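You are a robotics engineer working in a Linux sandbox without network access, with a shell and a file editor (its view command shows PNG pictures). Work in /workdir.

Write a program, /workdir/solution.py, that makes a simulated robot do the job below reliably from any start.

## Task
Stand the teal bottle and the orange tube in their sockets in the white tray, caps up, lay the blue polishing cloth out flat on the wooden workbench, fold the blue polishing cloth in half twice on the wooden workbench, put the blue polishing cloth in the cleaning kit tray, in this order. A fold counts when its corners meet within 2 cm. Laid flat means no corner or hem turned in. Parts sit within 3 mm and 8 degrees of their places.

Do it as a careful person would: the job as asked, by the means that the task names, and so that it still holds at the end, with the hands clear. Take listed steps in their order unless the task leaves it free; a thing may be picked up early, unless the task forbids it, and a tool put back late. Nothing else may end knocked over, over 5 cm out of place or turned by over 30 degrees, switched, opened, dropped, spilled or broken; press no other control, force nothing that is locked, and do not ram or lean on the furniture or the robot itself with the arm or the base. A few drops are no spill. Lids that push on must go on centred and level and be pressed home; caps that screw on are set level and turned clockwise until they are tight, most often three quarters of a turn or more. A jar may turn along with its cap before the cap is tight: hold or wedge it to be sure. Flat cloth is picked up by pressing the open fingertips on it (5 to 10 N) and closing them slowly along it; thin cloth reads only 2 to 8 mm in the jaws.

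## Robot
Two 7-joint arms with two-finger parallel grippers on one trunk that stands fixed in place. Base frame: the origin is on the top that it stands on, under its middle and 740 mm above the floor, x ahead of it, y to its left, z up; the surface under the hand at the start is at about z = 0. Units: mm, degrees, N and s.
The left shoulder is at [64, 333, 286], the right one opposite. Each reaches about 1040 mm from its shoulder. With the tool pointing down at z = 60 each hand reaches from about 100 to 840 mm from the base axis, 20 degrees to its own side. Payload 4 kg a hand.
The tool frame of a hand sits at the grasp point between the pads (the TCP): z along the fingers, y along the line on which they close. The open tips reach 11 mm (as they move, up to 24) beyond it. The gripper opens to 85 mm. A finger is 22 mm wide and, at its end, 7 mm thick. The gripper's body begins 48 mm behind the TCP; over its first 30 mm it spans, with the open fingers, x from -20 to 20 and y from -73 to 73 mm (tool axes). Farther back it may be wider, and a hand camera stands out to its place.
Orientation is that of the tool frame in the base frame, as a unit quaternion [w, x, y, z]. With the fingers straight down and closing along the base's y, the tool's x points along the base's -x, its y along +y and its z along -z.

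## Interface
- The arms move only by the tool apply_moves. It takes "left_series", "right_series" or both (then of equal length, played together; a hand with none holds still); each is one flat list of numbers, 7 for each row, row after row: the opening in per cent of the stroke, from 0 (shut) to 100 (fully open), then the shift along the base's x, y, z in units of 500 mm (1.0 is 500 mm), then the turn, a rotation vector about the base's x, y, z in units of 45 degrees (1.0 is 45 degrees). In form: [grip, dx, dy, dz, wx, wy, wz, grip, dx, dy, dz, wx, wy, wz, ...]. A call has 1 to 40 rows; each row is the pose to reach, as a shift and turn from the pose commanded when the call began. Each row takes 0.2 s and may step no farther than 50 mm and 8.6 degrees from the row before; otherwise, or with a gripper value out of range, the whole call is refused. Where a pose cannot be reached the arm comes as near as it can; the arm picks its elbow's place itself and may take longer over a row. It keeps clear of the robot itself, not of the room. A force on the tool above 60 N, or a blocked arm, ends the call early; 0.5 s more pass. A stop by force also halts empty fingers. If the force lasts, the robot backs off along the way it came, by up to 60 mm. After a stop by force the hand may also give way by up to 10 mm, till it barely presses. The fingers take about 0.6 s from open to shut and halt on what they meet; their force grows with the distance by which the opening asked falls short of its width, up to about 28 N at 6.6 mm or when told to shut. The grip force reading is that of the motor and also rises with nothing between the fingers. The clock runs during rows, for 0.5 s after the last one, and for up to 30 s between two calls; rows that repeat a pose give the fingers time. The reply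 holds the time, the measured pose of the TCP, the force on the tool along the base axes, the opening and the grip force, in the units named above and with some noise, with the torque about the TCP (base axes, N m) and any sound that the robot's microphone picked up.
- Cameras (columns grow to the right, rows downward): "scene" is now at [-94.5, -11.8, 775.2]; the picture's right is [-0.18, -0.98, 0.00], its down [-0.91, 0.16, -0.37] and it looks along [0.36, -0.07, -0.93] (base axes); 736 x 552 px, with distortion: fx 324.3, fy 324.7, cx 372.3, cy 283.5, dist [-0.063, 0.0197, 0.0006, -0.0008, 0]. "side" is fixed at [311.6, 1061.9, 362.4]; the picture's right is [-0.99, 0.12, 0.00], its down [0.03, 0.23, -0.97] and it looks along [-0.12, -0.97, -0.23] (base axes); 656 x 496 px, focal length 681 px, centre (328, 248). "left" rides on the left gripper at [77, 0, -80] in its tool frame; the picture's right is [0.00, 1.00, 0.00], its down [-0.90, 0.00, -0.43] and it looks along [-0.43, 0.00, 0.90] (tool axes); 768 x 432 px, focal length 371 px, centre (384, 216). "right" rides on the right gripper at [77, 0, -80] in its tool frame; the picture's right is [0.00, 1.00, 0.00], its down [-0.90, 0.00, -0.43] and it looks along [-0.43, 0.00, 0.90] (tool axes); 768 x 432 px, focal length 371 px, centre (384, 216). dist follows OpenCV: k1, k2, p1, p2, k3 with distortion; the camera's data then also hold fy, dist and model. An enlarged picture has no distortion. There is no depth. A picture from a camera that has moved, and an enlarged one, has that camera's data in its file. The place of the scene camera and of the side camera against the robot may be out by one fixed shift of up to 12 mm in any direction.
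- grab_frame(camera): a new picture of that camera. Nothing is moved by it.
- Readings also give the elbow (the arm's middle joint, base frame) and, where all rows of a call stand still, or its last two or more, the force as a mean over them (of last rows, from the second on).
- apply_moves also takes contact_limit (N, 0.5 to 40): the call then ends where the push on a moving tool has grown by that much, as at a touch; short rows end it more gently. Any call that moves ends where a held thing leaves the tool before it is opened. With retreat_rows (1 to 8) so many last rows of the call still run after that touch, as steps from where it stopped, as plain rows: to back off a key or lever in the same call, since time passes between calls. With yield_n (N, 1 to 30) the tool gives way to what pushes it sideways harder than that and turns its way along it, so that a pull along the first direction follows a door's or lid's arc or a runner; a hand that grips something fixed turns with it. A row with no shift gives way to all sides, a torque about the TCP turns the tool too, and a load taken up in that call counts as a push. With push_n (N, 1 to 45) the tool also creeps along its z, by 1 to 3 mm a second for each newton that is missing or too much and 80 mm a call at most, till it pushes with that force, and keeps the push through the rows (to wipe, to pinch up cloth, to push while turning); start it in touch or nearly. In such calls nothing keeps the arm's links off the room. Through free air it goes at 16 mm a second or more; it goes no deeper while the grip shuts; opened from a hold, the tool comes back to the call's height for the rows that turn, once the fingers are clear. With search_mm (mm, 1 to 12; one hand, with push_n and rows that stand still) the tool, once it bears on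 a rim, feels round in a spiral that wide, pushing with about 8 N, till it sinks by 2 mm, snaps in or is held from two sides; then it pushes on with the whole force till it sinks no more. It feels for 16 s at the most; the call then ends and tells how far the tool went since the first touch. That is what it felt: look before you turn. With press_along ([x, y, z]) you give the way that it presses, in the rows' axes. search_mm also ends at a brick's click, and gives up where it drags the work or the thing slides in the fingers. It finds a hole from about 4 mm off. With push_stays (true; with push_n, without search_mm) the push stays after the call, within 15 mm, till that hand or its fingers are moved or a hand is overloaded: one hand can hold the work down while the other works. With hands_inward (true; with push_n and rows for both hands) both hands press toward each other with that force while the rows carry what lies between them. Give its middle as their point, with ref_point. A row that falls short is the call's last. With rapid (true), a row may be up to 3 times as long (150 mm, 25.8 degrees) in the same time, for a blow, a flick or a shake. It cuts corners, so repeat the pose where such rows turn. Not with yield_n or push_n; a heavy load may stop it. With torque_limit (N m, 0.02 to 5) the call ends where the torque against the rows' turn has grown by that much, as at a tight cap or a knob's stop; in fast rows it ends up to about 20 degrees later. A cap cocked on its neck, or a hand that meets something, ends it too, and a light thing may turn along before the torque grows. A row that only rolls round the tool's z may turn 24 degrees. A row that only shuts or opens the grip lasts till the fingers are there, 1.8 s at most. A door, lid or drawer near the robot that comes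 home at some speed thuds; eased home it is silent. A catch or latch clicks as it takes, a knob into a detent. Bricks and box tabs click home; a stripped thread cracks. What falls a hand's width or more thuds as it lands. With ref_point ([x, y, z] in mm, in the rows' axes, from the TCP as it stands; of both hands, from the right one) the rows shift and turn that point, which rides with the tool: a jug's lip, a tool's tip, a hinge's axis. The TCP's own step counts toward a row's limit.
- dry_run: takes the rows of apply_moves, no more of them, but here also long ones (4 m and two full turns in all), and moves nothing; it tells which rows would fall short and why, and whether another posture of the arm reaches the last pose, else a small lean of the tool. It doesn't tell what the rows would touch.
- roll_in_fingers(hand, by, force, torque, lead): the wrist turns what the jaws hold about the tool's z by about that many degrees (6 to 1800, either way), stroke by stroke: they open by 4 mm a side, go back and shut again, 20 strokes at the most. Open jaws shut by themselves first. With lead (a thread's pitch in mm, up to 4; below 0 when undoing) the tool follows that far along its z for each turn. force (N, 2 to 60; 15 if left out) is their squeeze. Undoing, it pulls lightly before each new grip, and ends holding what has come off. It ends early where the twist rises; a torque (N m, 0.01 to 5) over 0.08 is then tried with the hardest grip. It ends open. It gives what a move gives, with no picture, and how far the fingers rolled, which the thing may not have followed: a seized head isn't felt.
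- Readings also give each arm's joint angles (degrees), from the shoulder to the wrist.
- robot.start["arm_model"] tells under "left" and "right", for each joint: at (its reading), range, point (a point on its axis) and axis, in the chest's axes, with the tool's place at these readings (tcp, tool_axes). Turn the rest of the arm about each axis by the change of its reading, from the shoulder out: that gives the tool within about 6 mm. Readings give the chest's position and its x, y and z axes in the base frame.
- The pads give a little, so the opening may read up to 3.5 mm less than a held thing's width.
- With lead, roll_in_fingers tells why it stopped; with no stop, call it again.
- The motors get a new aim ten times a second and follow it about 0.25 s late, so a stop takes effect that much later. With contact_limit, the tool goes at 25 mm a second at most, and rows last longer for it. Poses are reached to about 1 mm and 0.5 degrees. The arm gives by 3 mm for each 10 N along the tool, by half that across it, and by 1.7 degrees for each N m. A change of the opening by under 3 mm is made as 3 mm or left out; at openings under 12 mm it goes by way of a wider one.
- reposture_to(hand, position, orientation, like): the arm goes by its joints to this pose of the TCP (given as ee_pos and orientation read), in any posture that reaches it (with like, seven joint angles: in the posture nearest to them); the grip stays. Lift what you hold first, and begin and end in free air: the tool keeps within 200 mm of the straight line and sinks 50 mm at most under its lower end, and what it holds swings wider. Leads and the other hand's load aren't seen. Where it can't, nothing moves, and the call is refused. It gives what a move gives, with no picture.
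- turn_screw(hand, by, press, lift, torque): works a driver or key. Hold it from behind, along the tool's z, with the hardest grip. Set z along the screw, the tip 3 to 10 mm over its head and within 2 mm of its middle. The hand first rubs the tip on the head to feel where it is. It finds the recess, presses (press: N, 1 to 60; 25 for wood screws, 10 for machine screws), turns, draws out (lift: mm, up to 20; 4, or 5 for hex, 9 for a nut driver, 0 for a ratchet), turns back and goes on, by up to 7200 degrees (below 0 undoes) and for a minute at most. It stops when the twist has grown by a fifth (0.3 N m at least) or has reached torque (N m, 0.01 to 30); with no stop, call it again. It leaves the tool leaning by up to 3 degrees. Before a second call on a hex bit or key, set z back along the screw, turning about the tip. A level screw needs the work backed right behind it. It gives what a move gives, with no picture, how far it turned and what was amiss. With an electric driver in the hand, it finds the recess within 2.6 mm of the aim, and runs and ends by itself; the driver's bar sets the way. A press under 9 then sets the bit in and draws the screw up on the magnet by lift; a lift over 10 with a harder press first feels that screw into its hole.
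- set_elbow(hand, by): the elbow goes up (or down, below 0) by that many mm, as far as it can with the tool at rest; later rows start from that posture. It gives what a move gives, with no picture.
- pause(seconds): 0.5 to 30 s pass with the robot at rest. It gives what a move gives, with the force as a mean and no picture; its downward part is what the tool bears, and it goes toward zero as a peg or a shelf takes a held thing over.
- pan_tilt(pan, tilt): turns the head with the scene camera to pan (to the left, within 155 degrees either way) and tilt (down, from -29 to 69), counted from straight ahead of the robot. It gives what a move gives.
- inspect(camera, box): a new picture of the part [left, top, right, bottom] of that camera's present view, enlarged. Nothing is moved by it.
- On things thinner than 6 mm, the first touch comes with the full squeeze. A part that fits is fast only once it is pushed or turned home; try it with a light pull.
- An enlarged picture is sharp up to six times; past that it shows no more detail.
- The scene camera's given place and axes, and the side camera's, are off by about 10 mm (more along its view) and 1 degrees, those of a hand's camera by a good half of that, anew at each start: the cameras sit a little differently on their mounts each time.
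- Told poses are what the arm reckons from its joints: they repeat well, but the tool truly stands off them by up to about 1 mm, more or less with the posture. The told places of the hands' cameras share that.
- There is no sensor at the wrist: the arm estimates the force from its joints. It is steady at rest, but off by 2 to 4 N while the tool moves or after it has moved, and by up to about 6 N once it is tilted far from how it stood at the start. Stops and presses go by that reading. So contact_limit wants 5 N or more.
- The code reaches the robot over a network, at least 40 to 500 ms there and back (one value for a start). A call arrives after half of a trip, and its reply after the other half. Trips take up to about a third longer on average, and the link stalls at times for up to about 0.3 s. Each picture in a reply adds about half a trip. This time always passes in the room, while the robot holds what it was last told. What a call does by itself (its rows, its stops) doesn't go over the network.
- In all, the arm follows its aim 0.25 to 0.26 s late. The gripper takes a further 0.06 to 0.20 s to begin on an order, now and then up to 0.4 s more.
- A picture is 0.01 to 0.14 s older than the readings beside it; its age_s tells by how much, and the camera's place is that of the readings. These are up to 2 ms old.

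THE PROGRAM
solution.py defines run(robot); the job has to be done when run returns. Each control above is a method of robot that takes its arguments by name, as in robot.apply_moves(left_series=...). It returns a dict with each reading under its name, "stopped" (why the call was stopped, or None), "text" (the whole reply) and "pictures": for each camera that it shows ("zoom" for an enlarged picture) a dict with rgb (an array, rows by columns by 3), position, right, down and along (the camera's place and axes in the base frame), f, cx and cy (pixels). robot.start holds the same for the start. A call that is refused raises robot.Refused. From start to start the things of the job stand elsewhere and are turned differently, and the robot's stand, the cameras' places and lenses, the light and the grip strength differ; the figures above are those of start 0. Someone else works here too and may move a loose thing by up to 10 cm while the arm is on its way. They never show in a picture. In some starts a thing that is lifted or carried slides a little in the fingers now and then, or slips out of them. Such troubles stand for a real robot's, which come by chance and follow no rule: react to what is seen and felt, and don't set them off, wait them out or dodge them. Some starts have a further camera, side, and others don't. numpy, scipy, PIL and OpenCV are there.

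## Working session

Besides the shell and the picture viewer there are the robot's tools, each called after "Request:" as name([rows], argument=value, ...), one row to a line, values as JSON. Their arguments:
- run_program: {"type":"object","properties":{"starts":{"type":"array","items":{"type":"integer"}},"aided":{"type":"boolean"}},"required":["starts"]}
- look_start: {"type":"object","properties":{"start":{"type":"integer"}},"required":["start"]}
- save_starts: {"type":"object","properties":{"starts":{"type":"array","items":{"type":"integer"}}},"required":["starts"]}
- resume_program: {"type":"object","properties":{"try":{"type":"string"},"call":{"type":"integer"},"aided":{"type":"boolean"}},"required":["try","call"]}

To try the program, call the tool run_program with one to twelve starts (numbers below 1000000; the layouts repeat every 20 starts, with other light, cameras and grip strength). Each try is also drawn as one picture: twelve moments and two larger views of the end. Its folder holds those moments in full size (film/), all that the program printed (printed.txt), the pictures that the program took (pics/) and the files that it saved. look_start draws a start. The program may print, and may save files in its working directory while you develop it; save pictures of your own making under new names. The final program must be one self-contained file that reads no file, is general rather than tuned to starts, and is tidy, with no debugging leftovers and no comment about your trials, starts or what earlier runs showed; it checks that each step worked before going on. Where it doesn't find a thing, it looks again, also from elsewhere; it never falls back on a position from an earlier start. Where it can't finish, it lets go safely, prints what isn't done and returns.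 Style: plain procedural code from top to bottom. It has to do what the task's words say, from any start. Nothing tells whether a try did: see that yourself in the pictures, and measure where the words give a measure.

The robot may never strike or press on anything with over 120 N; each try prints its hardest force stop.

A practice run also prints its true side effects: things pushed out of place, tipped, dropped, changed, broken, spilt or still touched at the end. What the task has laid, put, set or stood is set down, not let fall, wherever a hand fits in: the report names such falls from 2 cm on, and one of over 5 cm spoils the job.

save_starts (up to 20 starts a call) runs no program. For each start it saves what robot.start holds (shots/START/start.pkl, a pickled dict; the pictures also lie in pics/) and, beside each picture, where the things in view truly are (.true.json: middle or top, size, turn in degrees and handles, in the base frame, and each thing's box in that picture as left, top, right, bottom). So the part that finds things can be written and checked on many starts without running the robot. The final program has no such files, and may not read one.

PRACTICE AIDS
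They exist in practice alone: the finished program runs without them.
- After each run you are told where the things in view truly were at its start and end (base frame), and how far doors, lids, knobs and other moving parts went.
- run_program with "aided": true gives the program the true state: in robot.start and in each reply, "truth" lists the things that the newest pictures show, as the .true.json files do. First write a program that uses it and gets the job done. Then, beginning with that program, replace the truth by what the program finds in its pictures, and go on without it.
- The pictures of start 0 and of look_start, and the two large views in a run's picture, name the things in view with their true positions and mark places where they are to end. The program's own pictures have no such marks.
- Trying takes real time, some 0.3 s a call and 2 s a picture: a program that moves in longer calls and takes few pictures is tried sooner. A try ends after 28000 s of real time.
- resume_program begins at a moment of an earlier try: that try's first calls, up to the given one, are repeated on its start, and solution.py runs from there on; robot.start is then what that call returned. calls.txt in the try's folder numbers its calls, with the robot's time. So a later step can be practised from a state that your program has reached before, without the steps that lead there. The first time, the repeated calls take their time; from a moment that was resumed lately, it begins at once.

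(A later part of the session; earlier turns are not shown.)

Request:
run_program(starts=[300,301,304,306,308,309,311,312,315,316])

```text
start 300: the program ran to its end; ended at 351 s after 159 calls; force stops 0; side effects: none; picture: runs/050_start300/film.png
truly, at the start (base frame, mm): teal mist bottle middle [478.0, -210.0, 16.0], turned -84.0 degrees; orange swab tube middle [330.0, -205.0, 9.0], turned 0.0 degrees; blue polishing cloth middle [364.0, 90.0, 16.0], its own corners [[296.0, 162.0, 13.0], [351.0, 89.0, 1.0], [385.0, -76.0, 1.0], [431.0, 176.0, 1.0]], 36% lying open; wooden workbench top [339.0, -135.0, 0.0], turned 90.0 degrees; cleaning kit tray top [340.0, -353.0, 4.0], turned 90.0 degrees; cleaning kit tray middle [340.0, -385.0, 15.0], turned -90.0 degrees
truly, at the end (base frame, mm): teal mist bottle middle [294.0, -485.0, 58.0], turned -17.0 degrees; orange swab tube middle [383.0, -487.0, 36.0], turned -16.0 degrees; blue polishing cloth middle [344.0, -345.0, 7.0], its own corners [[414.0, -409.0, 19.0], [398.0, -394.0, 5.0], [416.0, -408.0, 5.0], [411.0, -409.0, 11.0]], 24% lying open; wooden workbench top [339.0, -135.0, 0.0], turned 90.0 degrees; cleaning kit tray top [337.0, -353.0, 4.0], turned 89.0 degrees; cleaning kit tray middle [336.0, -384.0, 15.0], turned -91.0 degrees; purple t-shirt middle [469.0, -717.0, 44.0], its own corners (two of the hem, then the upper outer ends) [[562.0, -709.0, 4.0], [458.0, -736.0, 2.0], [549.0, -589.0, 12.0], [537.0, -777.0, 1.0]], the middle of its top edge [358.0, -686.0, 4.0], 12% lying open
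The job is done.

start 301: the program ran to its end; ended at 340 s after 157 calls; force stops 0; side effects: none; picture: runs/050_start301/film.png
truly, at the start (base frame, mm): teal mist bottle middle [442.0, -202.0, 16.0], turned -94.0 degrees; orange swab tube middle [330.0, -205.0, 9.0], turned 0.0 degrees; blue polishing cloth middle [364.0, 90.0, 16.0], its own corners [[296.0, 162.0, 13.0], [351.0, 89.0, 1.0], [385.0, -76.0, 1.0], [431.0, 176.0, 1.0]], 36% lying open; wooden workbench top [339.0, -135.0, 0.0], turned 90.0 degrees; cleaning kit tray top [340.0, -353.0, 4.0], turned 90.0 degrees; cleaning kit tray middle [340.0, -385.0, 15.0], turned -90.0 degrees
truly, at the end (base frame, mm): teal mist bottle middle [299.0, -486.0, 58.0], turned -15.0 degrees; orange swab tube middle [389.0, -487.0, 36.0], turned -14.0 degrees; blue polishing cloth middle [338.0, -348.0, 8.0], its own corners [[400.0, -412.0, 19.0], [399.0, -426.0, 5.0], [399.0, -428.0, 5.0], [396.0, -412.0, 16.0]], 26% lying open; wooden workbench top [339.0, -135.0, 0.0], turned 90.0 degrees; cleaning kit tray top [340.0, -353.0, 4.0], turned 90.0 degrees; cleaning kit tray middle [340.0, -385.0, 15.0], turned -90.0 degrees; purple t-shirt middle [469.0, -717.0, 44.0], its own corners (two of the hem, then the upper outer ends) [[562.0, -709.0, 4.0], [458.0, -736.0, 2.0], [549.0, -589.0, 12.0], [537.0, -777.0, 1.0]], the middle of its top edge [358.0, -686.0, 4.0], 12% lying open
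The job is done.

start 304: the program ran to its end; ended at 363 s after 170 calls; force stops 0; side effects: none; picture: runs/050_start304/film.png
truly, at the start (base frame, mm): teal mist bottle middle [468.0, -188.0, 16.0], turned -97.0 degrees; orange swab tube middle [330.0, -205.0, 9.0], turned 0.0 degrees; blue polishing cloth middle [364.0, 90.0, 16.0], its own corners [[296.0, 162.0, 13.0], [351.0, 89.0, 1.0], [385.0, -76.0, 1.0], [431.0, 176.0, 1.0]], 36% lying open; wooden workbench top [339.0, -135.0, 0.0], turned 90.0 degrees; cleaning kit tray top [340.0, -353.0, 4.0], turned 90.0 degrees; cleaning kit tray middle [340.0, -385.0, 15.0], turned -90.0 degrees
truly, at the end (base frame, mm): teal mist bottle middle [301.0, -489.0, 58.0], turned -16.0 degrees; orange swab tube middle [391.0, -488.0, 36.0], turned -16.0 degrees; blue polishing cloth middle [342.0, -331.0, 8.0], its own corners [[416.0, -371.0, 16.0], [427.0, -381.0, 5.0], [428.0, -380.0, 5.0], [410.0, -389.0, 11.0]], 26% lying open; wooden workbench top [339.0, -135.0, 0.0], turned 90.0 degrees; cleaning kit tray top [340.0, -355.0, 4.0], turned 90.0 degrees; cleaning kit tray middle [340.0, -386.0, 15.0], turned -90.0 degrees; purple t-shirt middle [469.0, -717.0, 44.0], its own corners (two of the hem, then the upper outer ends) [[562.0, -709.0, 4.0], [458.0, -736.0, 2.0], [549.0, -589.0, 12.0], [537.0, -777.0, 1.0]], the middle of its top edge [358.0, -686.0, 4.0], 12% lying open
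The job is done.

start 306: the program ran to its end; ended at 371 s after 165 calls; force stops 0; side effects: none; picture: runs/050_start306/film.png
truly, at the start (base frame, mm): teal mist bottle middle [459.0, -197.0, 16.0], turned -87.0 degrees; orange swab tube middle [330.0, -205.0, 9.0], turned 0.0 degrees; blue polishing cloth middle [364.0, 90.0, 16.0], its own corners [[296.0, 162.0, 13.0], [351.0, 89.0, 1.0], [385.0, -76.0, 1.0], [431.0, 176.0, 1.0]], 36% lying open; wooden workbench top [339.0, -135.0, 0.0], turned 90.0 degrees; cleaning kit tray top [340.0, -353.0, 4.0], turned 90.0 degrees; cleaning kit tray middle [340.0, -385.0, 15.0], turned -90.0 degrees
truly, at the end (base frame, mm): teal mist bottle middle [299.0, -487.0, 58.0], turned -16.0 degrees; orange swab tube middle [389.0, -487.0, 36.0], turned -15.0 degrees; blue polishing cloth middle [337.0, -340.0, 9.0], its own corners [[415.0, -398.0, 21.0], [407.0, -398.0, 5.0], [407.0, -403.0, 5.0], [407.0, -397.0, 16.0]], 24% lying open; wooden workbench top [339.0, -135.0, 0.0], turned 90.0 degrees; cleaning kit tray top [340.0, -354.0, 4.0], turned 90.0 degrees; cleaning kit tray middle [340.0, -385.0, 15.0], turned -90.0 degrees; purple t-shirt middle [469.0, -717.0, 44.0], its own corners (two of the hem, then the upper outer ends) [[562.0, -709.0, 4.0], [458.0, -736.0, 2.0], [549.0, -589.0, 12.0], [537.0, -777.0, 1.0]], the middle of its top edge [358.0, -686.0, 4.0], 12% lying open
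The job is done.

start 308: the program ran to its end; ended at 365 s after 164 calls; force stops 0; side effects: none; picture: runs/050_start308/film.png
truly, at the start (base frame, mm): teal mist bottle middle [463.0, -199.0, 16.0], turned -87.0 degrees; orange swab tube middle [330.0, -205.0, 9.0], turned 0.0 degrees; blue polishing cloth middle [364.0, 90.0, 16.0], its own corners [[296.0, 162.0, 13.0], [351.0, 89.0, 1.0], [385.0, -77.0, 1.0], [431.0, 175.0, 1.0]], 36% lying open; wooden workbench top [339.0, -135.0, 0.0], turned 90.0 degrees; cleaning kit tray top [340.0, -354.0, 4.0], turned 90.0 degrees; cleaning kit tray middle [340.0, -385.0, 15.0], turned -90.0 degrees
truly, at the end (base frame, mm): teal mist bottle middle [299.0, -487.0, 58.0], turned -16.0 degrees; orange swab tube middle [389.0, -488.0, 36.0], turned -16.0 degrees; blue polishing cloth middle [337.0, -338.0, 9.0], its own corners [[410.0, -401.0, 22.0], [384.0, -383.0, 4.0], [396.0, -405.0, 5.0], [402.0, -406.0, 13.0]], 23% lying open; wooden workbench top [339.0, -135.0, 0.0], turned 90.0 degrees; cleaning kit tray top [340.0, -354.0, 4.0], turned 90.0 degrees; cleaning kit tray middle [340.0, -385.0, 15.0], turned -90.0 degrees; purple t-shirt middle [468.0, -718.0, 44.0], its own corners (two of the hem, then the upper outer ends) [[562.0, -710.0, 4.0], [458.0, -737.0, 2.0], [549.0, -589.0, 12.0], [537.0, -777.0, 1.0]], the middle of its top edge [358.0, -686.0, 4.0], 12% lying open
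The job is done.

start 309: the program ran to its end; ended at 476 s after 246 calls; force stops 0; side effects: none; picture: runs/050_start309/film.png
truly, at the start (base frame, mm): teal mist bottle middle [476.0, -201.0, 16.0], turned -79.0 degrees; orange swab tube middle [330.0, -205.0, 9.0], turned 0.0 degrees; blue polishing cloth middle [364.0, 90.0, 16.0], its own corners [[296.0, 162.0, 13.0], [351.0, 89.0, 1.0], [385.0, -76.0, 1.0], [431.0, 176.0, 1.0]], 36% lying open; wooden workbench top [339.0, -135.0, 0.0], turned 90.0 degrees; cleaning kit tray top [340.0, -353.0, 4.0], turned 90.0 degrees; cleaning kit tray middle [340.0, -385.0, 15.0], turned -90.0 degrees
truly, at the end (base frame, mm): teal mist bottle middle [301.0, -490.0, 58.0], turned -7.0 degrees; orange swab tube middle [391.0, -490.0, 36.0], turned -18.0 degrees; blue polishing cloth middle [342.0, -340.0, 10.0], its own corners [[412.0, -404.0, 19.0], [409.0, -401.0, 5.0], [412.0, -402.0, 6.0], [409.0, -404.0, 9.0]], 24% lying open; wooden workbench top [339.0, -135.0, 0.0], turned 90.0 degrees; cleaning kit tray top [340.0, -356.0, 4.0], turned 90.0 degrees; cleaning kit tray middle [340.0, -388.0, 15.0], turned -90.0 degrees; purple t-shirt middle [469.0, -717.0, 44.0], its own corners (two of the hem, then the upper outer ends) [[562.0, -709.0, 4.0], [458.0, -736.0, 2.0], [549.0, -589.0, 12.0], [537.0, -777.0, 1.0]], the middle of its top edge [358.0, -686.0, 4.0], 12% lying open
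Standing the teal part: stopped (right hand): the held thing left the tool; the commanded pose is now the measured one
Standing the teal part: stopped in row 5 (right hand): the held thing left the tool; the commanded pose is now the measured one
The job is done.

start 311: the program ran to its end; ended at 729 s after 355 calls; force stops 0; side effects: none; picture: runs/050_start311/film.png
truly, at the start (base frame, mm): teal mist bottle middle [469.0, -191.0, 16.0], turned -111.0 degrees; orange swab tube middle [330.0, -205.0, 9.0], turned 0.0 degrees; blue polishing cloth middle [364.0, 90.0, 16.0], its own corners [[296.0, 162.0, 13.0], [351.0, 89.0, 1.0], [385.0, -76.0, 1.0], [431.0, 176.0, 1.0]], 36% lying open; wooden workbench top [339.0, -135.0, 0.0], turned 90.0 degrees; cleaning kit tray top [340.0, -353.0, 4.0], turned 90.0 degrees; cleaning kit tray middle [340.0, -385.0, 15.0], turned -90.0 degrees
truly, at the end (base frame, mm): teal mist bottle middle [300.0, -486.0, 58.0], turned -20.0 degrees; orange swab tube middle [390.0, -486.0, 36.0], turned 64.0 degrees; blue polishing cloth middle [342.0, -347.0, 8.0], its own corners [[402.0, -415.0, 18.0], [414.0, -383.0, 5.0], [417.0, -410.0, 5.0], [407.0, -414.0, 10.0]], 25% lying open; wooden workbench top [339.0, -135.0, 0.0], turned 90.0 degrees; cleaning kit tray top [340.0, -353.0, 4.0], turned 90.0 degrees; cleaning kit tray middle [340.0, -385.0, 15.0], turned -90.0 degrees; purple t-shirt middle [469.0, -717.0, 44.0], its own corners (two of the hem, then the upper outer ends) [[562.0, -709.0, 4.0], [458.0, -736.0, 2.0], [549.0, -589.0, 12.0], [537.0, -777.0, 1.0]], the middle of its top edge [358.0, -686.0, 4.0], 12% lying open
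Standing the teal part: the part has been moved
Standing the teal part: stopped in row 6 (right hand): the held thing left the tool; the commanded pose is now the measured one
Standing the teal part: stopped (right hand): the held thing left the tool; the commanded pose is now the measured one
Standing the teal part: stopped (right hand): the held thing left the tool; the commanded pose is now the measured one
Standing the teal part: stopped in row 4 (right hand): the held thing left the tool; the commanded pose is now the measured one
Standing the orange part: stopped in row 5 (right hand): the held thing left the tool; the commanded pose is now the measured one
The job is done.

start 312: the program ran to its end; ended at 329 s after 159 calls; force stops 0; side effects: none; picture: runs/050_start312/film.png
truly, at the start (base frame, mm): teal mist bottle middle [436.0, -203.0, 16.0], turned -101.0 degrees; orange swab tube middle [330.0, -205.0, 9.0], turned 0.0 degrees; blue polishing cloth middle [364.0, 90.0, 16.0], its own corners [[296.0, 162.0, 13.0], [351.0, 89.0, 1.0], [385.0, -77.0, 1.0], [431.0, 175.0, 1.0]], 36% lying open; wooden workbench top [339.0, -135.0, 0.0], turned 90.0 degrees; cleaning kit tray top [340.0, -354.0, 4.0], turned 90.0 degrees; cleaning kit tray middle [340.0, -385.0, 15.0], turned -90.0 degrees
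truly, at the end (base frame, mm): teal mist bottle middle [300.0, -486.0, 58.0], turned -16.0 degrees; orange swab tube middle [389.0, -487.0, 36.0], turned -16.0 degrees; blue polishing cloth middle [334.0, -325.0, 10.0], its own corners [[395.0, -396.0, 20.0], [387.0, -404.0, 5.0], [390.0, -406.0, 5.0], [380.0, -406.0, 13.0]], 23% lying open; wooden workbench top [339.0, -135.0, 0.0], turned 90.0 degrees; cleaning kit tray top [340.0, -353.0, 4.0], turned 90.0 degrees; cleaning kit tray middle [340.0, -385.0, 15.0], turned -90.0 degrees; purple t-shirt middle [468.0, -718.0, 44.0], its own corners (two of the hem, then the upper outer ends) [[562.0, -710.0, 4.0], [458.0, -737.0, 2.0], [549.0, -589.0, 12.0], [537.0, -777.0, 1.0]], the middle of its top edge [358.0, -686.0, 4.0], 12% lying open
The job is done.

start 315: the program ran to its end; ended at 783 s after 502 calls; force stops 0; side effects: none; picture: runs/050_start315/film.png
truly, at the start (base frame, mm): teal mist bottle middle [464.0, -209.0, 16.0], turned -90.0 degrees; orange swab tube middle [330.0, -205.0, 9.0], turned 0.0 degrees; blue polishing cloth middle [364.0, 90.0, 16.0], its own corners [[296.0, 162.0, 13.0], [351.0, 89.0, 1.0], [385.0, -76.0, 1.0], [431.0, 176.0, 1.0]], 36% lying open; wooden workbench top [339.0, -135.0, 0.0], turned 90.0 degrees; cleaning kit tray top [340.0, -353.0, 4.0], turned 90.0 degrees; cleaning kit tray middle [340.0, -385.0, 15.0], turned -90.0 degrees
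truly, at the end (base frame, mm): teal mist bottle middle [301.0, -487.0, 58.0], turned -5.0 degrees; orange swab tube middle [257.0, -137.0, 9.0], turned -139.0 degrees; blue polishing cloth middle [364.0, 90.0, 16.0], its own corners [[296.0, 162.0, 13.0], [351.0, 89.0, 1.0], [385.0, -76.0, 1.0], [431.0, 176.0, 1.0]], 36% lying open; wooden workbench top [339.0, -135.0, 0.0], turned 90.0 degrees; cleaning kit tray top [341.0, -353.0, 4.0], turned 90.0 degrees; cleaning kit tray middle [341.0, -384.0, 15.0], turned -90.0 degrees; purple t-shirt middle [469.0, -717.0, 44.0], its own corners (two of the hem, then the upper outer ends) [[562.0, -709.0, 4.0], [458.0, -736.0, 2.0], [549.0, -589.0, 12.0], [537.0, -777.0, 1.0]], the middle of its top edge [358.0, -686.0, 4.0], 12% lying open
e orange part: the robot refused a move: it found no way there; nothing moved
Standing the orange part: the robot refused a move: it found no way there; nothing moved
Standing the orange part: the robot refused a move: it found no way there; nothing moved
Standing the orange part: the robot refused a move: it found no way there; nothing moved
Standing the orange part: the robot refused a move: it found no way there; nothing moved
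Standing the orange part: the robot refused a move: it found no way there; nothing moved
Standing the orange part: the robot refused a move: it found no way there; nothing moved
Standing the orange part: the robot refused a move: it found no way there; nothing moved
Standing the orange part: the robot refused a move: it found no way there; nothing moved
Standing the orange part: the robot refused a move: it found no way there; nothing moved
Standing the orange part: the robot refused a move: it found no way there; nothing moved
Standing the orange part: the robot refused a move: it found no way there; nothing moved
Standing the orange part: the robot refused a move: it found no way there; nothing moved
Standing the orange part: the robot refused a move: it found no way there; nothing moved
Standing the orange part: the robot refused a move: it found no way there; nothing moved
Standing the orange part: the robot refused a move: it found no way there; nothing moved
Standing the orange part: the robot refused a move: it found no way there; nothing moved
Standing the orange part: the robot refused a move: it found no way there; nothing moved
Standing the orange part: the robot refused a move: it found no way there; nothing moved
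Standing the orange part: the robot refused a move: it found no way there; nothing moved
Standing the orange part: the robot refused a move: it found no way there; nothing moved
Standing the orange part: the robot refused a move: it found no way there; nothing moved
Standing the orange part: the robot refused a move: it found no way there; nothing moved
Standing the orange part: the robot refused a move: it found no way there; nothing moved
Standing the orange part: the robot refused a move: it found no way there; nothing moved
Standing the orange part: the robot refused a move: it found no way there; nothing moved
Stopping here: the orange part does not stand in its socket
Not done: stand the orange tube in its socket; lay the cloth out flat; fold the cloth in half; fold it in half again; put it in the tray

start 316: the program ran to its end; ended at 372 s after 156 calls; force stops 0; side effects: none; picture: runs/050_start316/film.png
truly, at the start (base frame, mm): teal mist bottle middle [467.0, -196.0, 16.0], turned -96.0 degrees; orange swab tube middle [330.0, -205.0, 9.0], turned 0.0 degrees; blue polishing cloth middle [364.0, 90.0, 16.0], its own corners [[296.0, 162.0, 13.0], [351.0, 89.0, 1.0], [385.0, -77.0, 1.0], [431.0, 175.0, 1.0]], 36% lying open; wooden workbench top [339.0, -135.0, 0.0], turned 90.0 degrees; cleaning kit tray top [340.0, -354.0, 4.0], turned 90.0 degrees; cleaning kit tray middle [340.0, -385.0, 15.0], turned -90.0 degrees
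truly, at the end (base frame, mm): teal mist bottle middle [300.0, -486.0, 58.0], turned -15.0 degrees; orange swab tube middle [389.0, -487.0, 36.0], turned -16.0 degrees; blue polishing cloth middle [344.0, -339.0, 7.0], its own corners [[416.0, -396.0, 19.0], [418.0, -407.0, 5.0], [419.0, -408.0, 6.0], [406.0, -397.0, 15.0]], 26% lying open; wooden workbench top [339.0, -135.0, 0.0], turned 90.0 degrees; cleaning kit tray top [340.0, -353.0, 4.0], turned 90.0 degrees; cleaning kit tray middle [340.0, -385.0, 15.0], turned -90.0 degrees; purple t-shirt middle [468.0, -718.0, 44.0], its own corners (two of the hem, then the upper outer ends) [[562.0, -710.0, 4.0], [458.0, -737.0, 2.0], [549.0, -589.0, 12.0], [537.0, -777.0, 1.0]], the middle of its top edge [358.0, -686.0, 4.0], 12% lying open
The job is done.
```

```bash
cd /workdir; cmp solution.py runs/050_start316/solution.py && echo same; head -6 runs/050_start315/printed.txt | cut -c1-170; python3 -c "
from PIL import Image
import glob
W=Image.new('RGB',(5*380,4*380))
for r,s in enumerate((300,301,304,306,308,309,311,312,316)):
  fs=sorted(glob.glob(f'runs/050_start{s}/pics/*.png'))
  W.paste(Image.open(fs[-5]).crop((285,75,475,265)).resize((380,380),Image.LANCZOS),(r%5*380,r//5*760))
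  W.paste(Image.open(fs[-2]).crop((234,70,534,370)).resize((380,380),Image.LANCZOS),(r%5*380,r//5*760+380))
W.save('/tmp/m.png')"
```

```text
same
Standing the teal part: stopped (right hand): the held thing left the tool; the commanded pose is now the measured one
Standing the teal part: stopped in row 6 (right hand): the held thing left the tool; the commanded pose is now the measured one
Standing the teal part: stopped (right hand): the held thing left the tool; the commanded pose is now the measured one
Standing the orange part: the part has been moved
Standing the orange part: the robot refused a move: it found no way there; nothing moved
Standing the orange part: the robot refused a move: it found no way there; nothing moved
```

View /tmp/m.png

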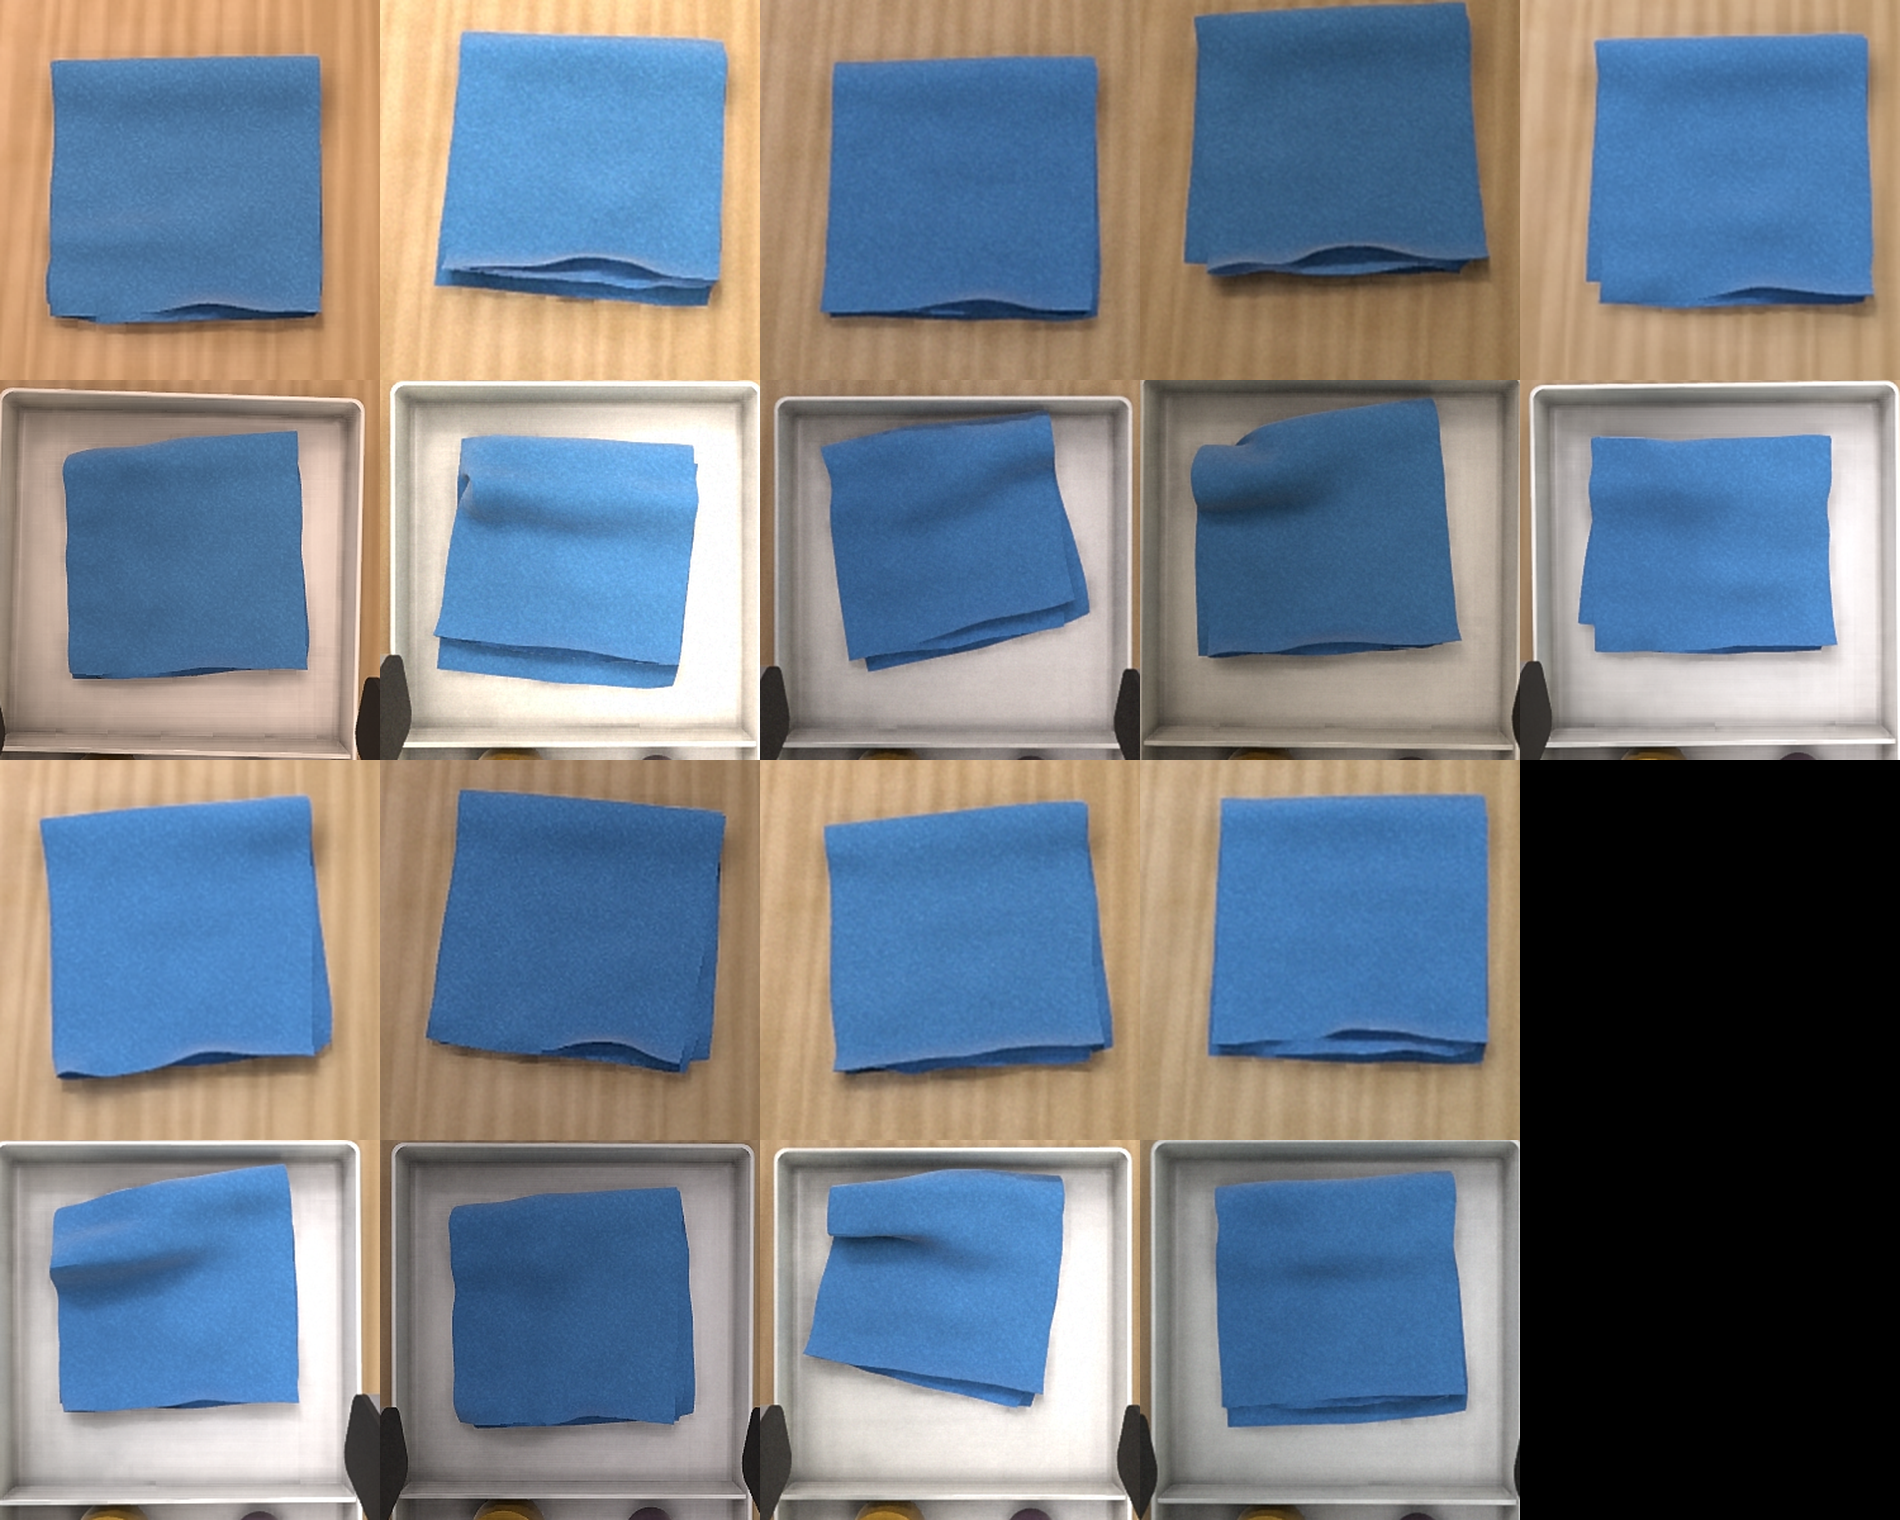

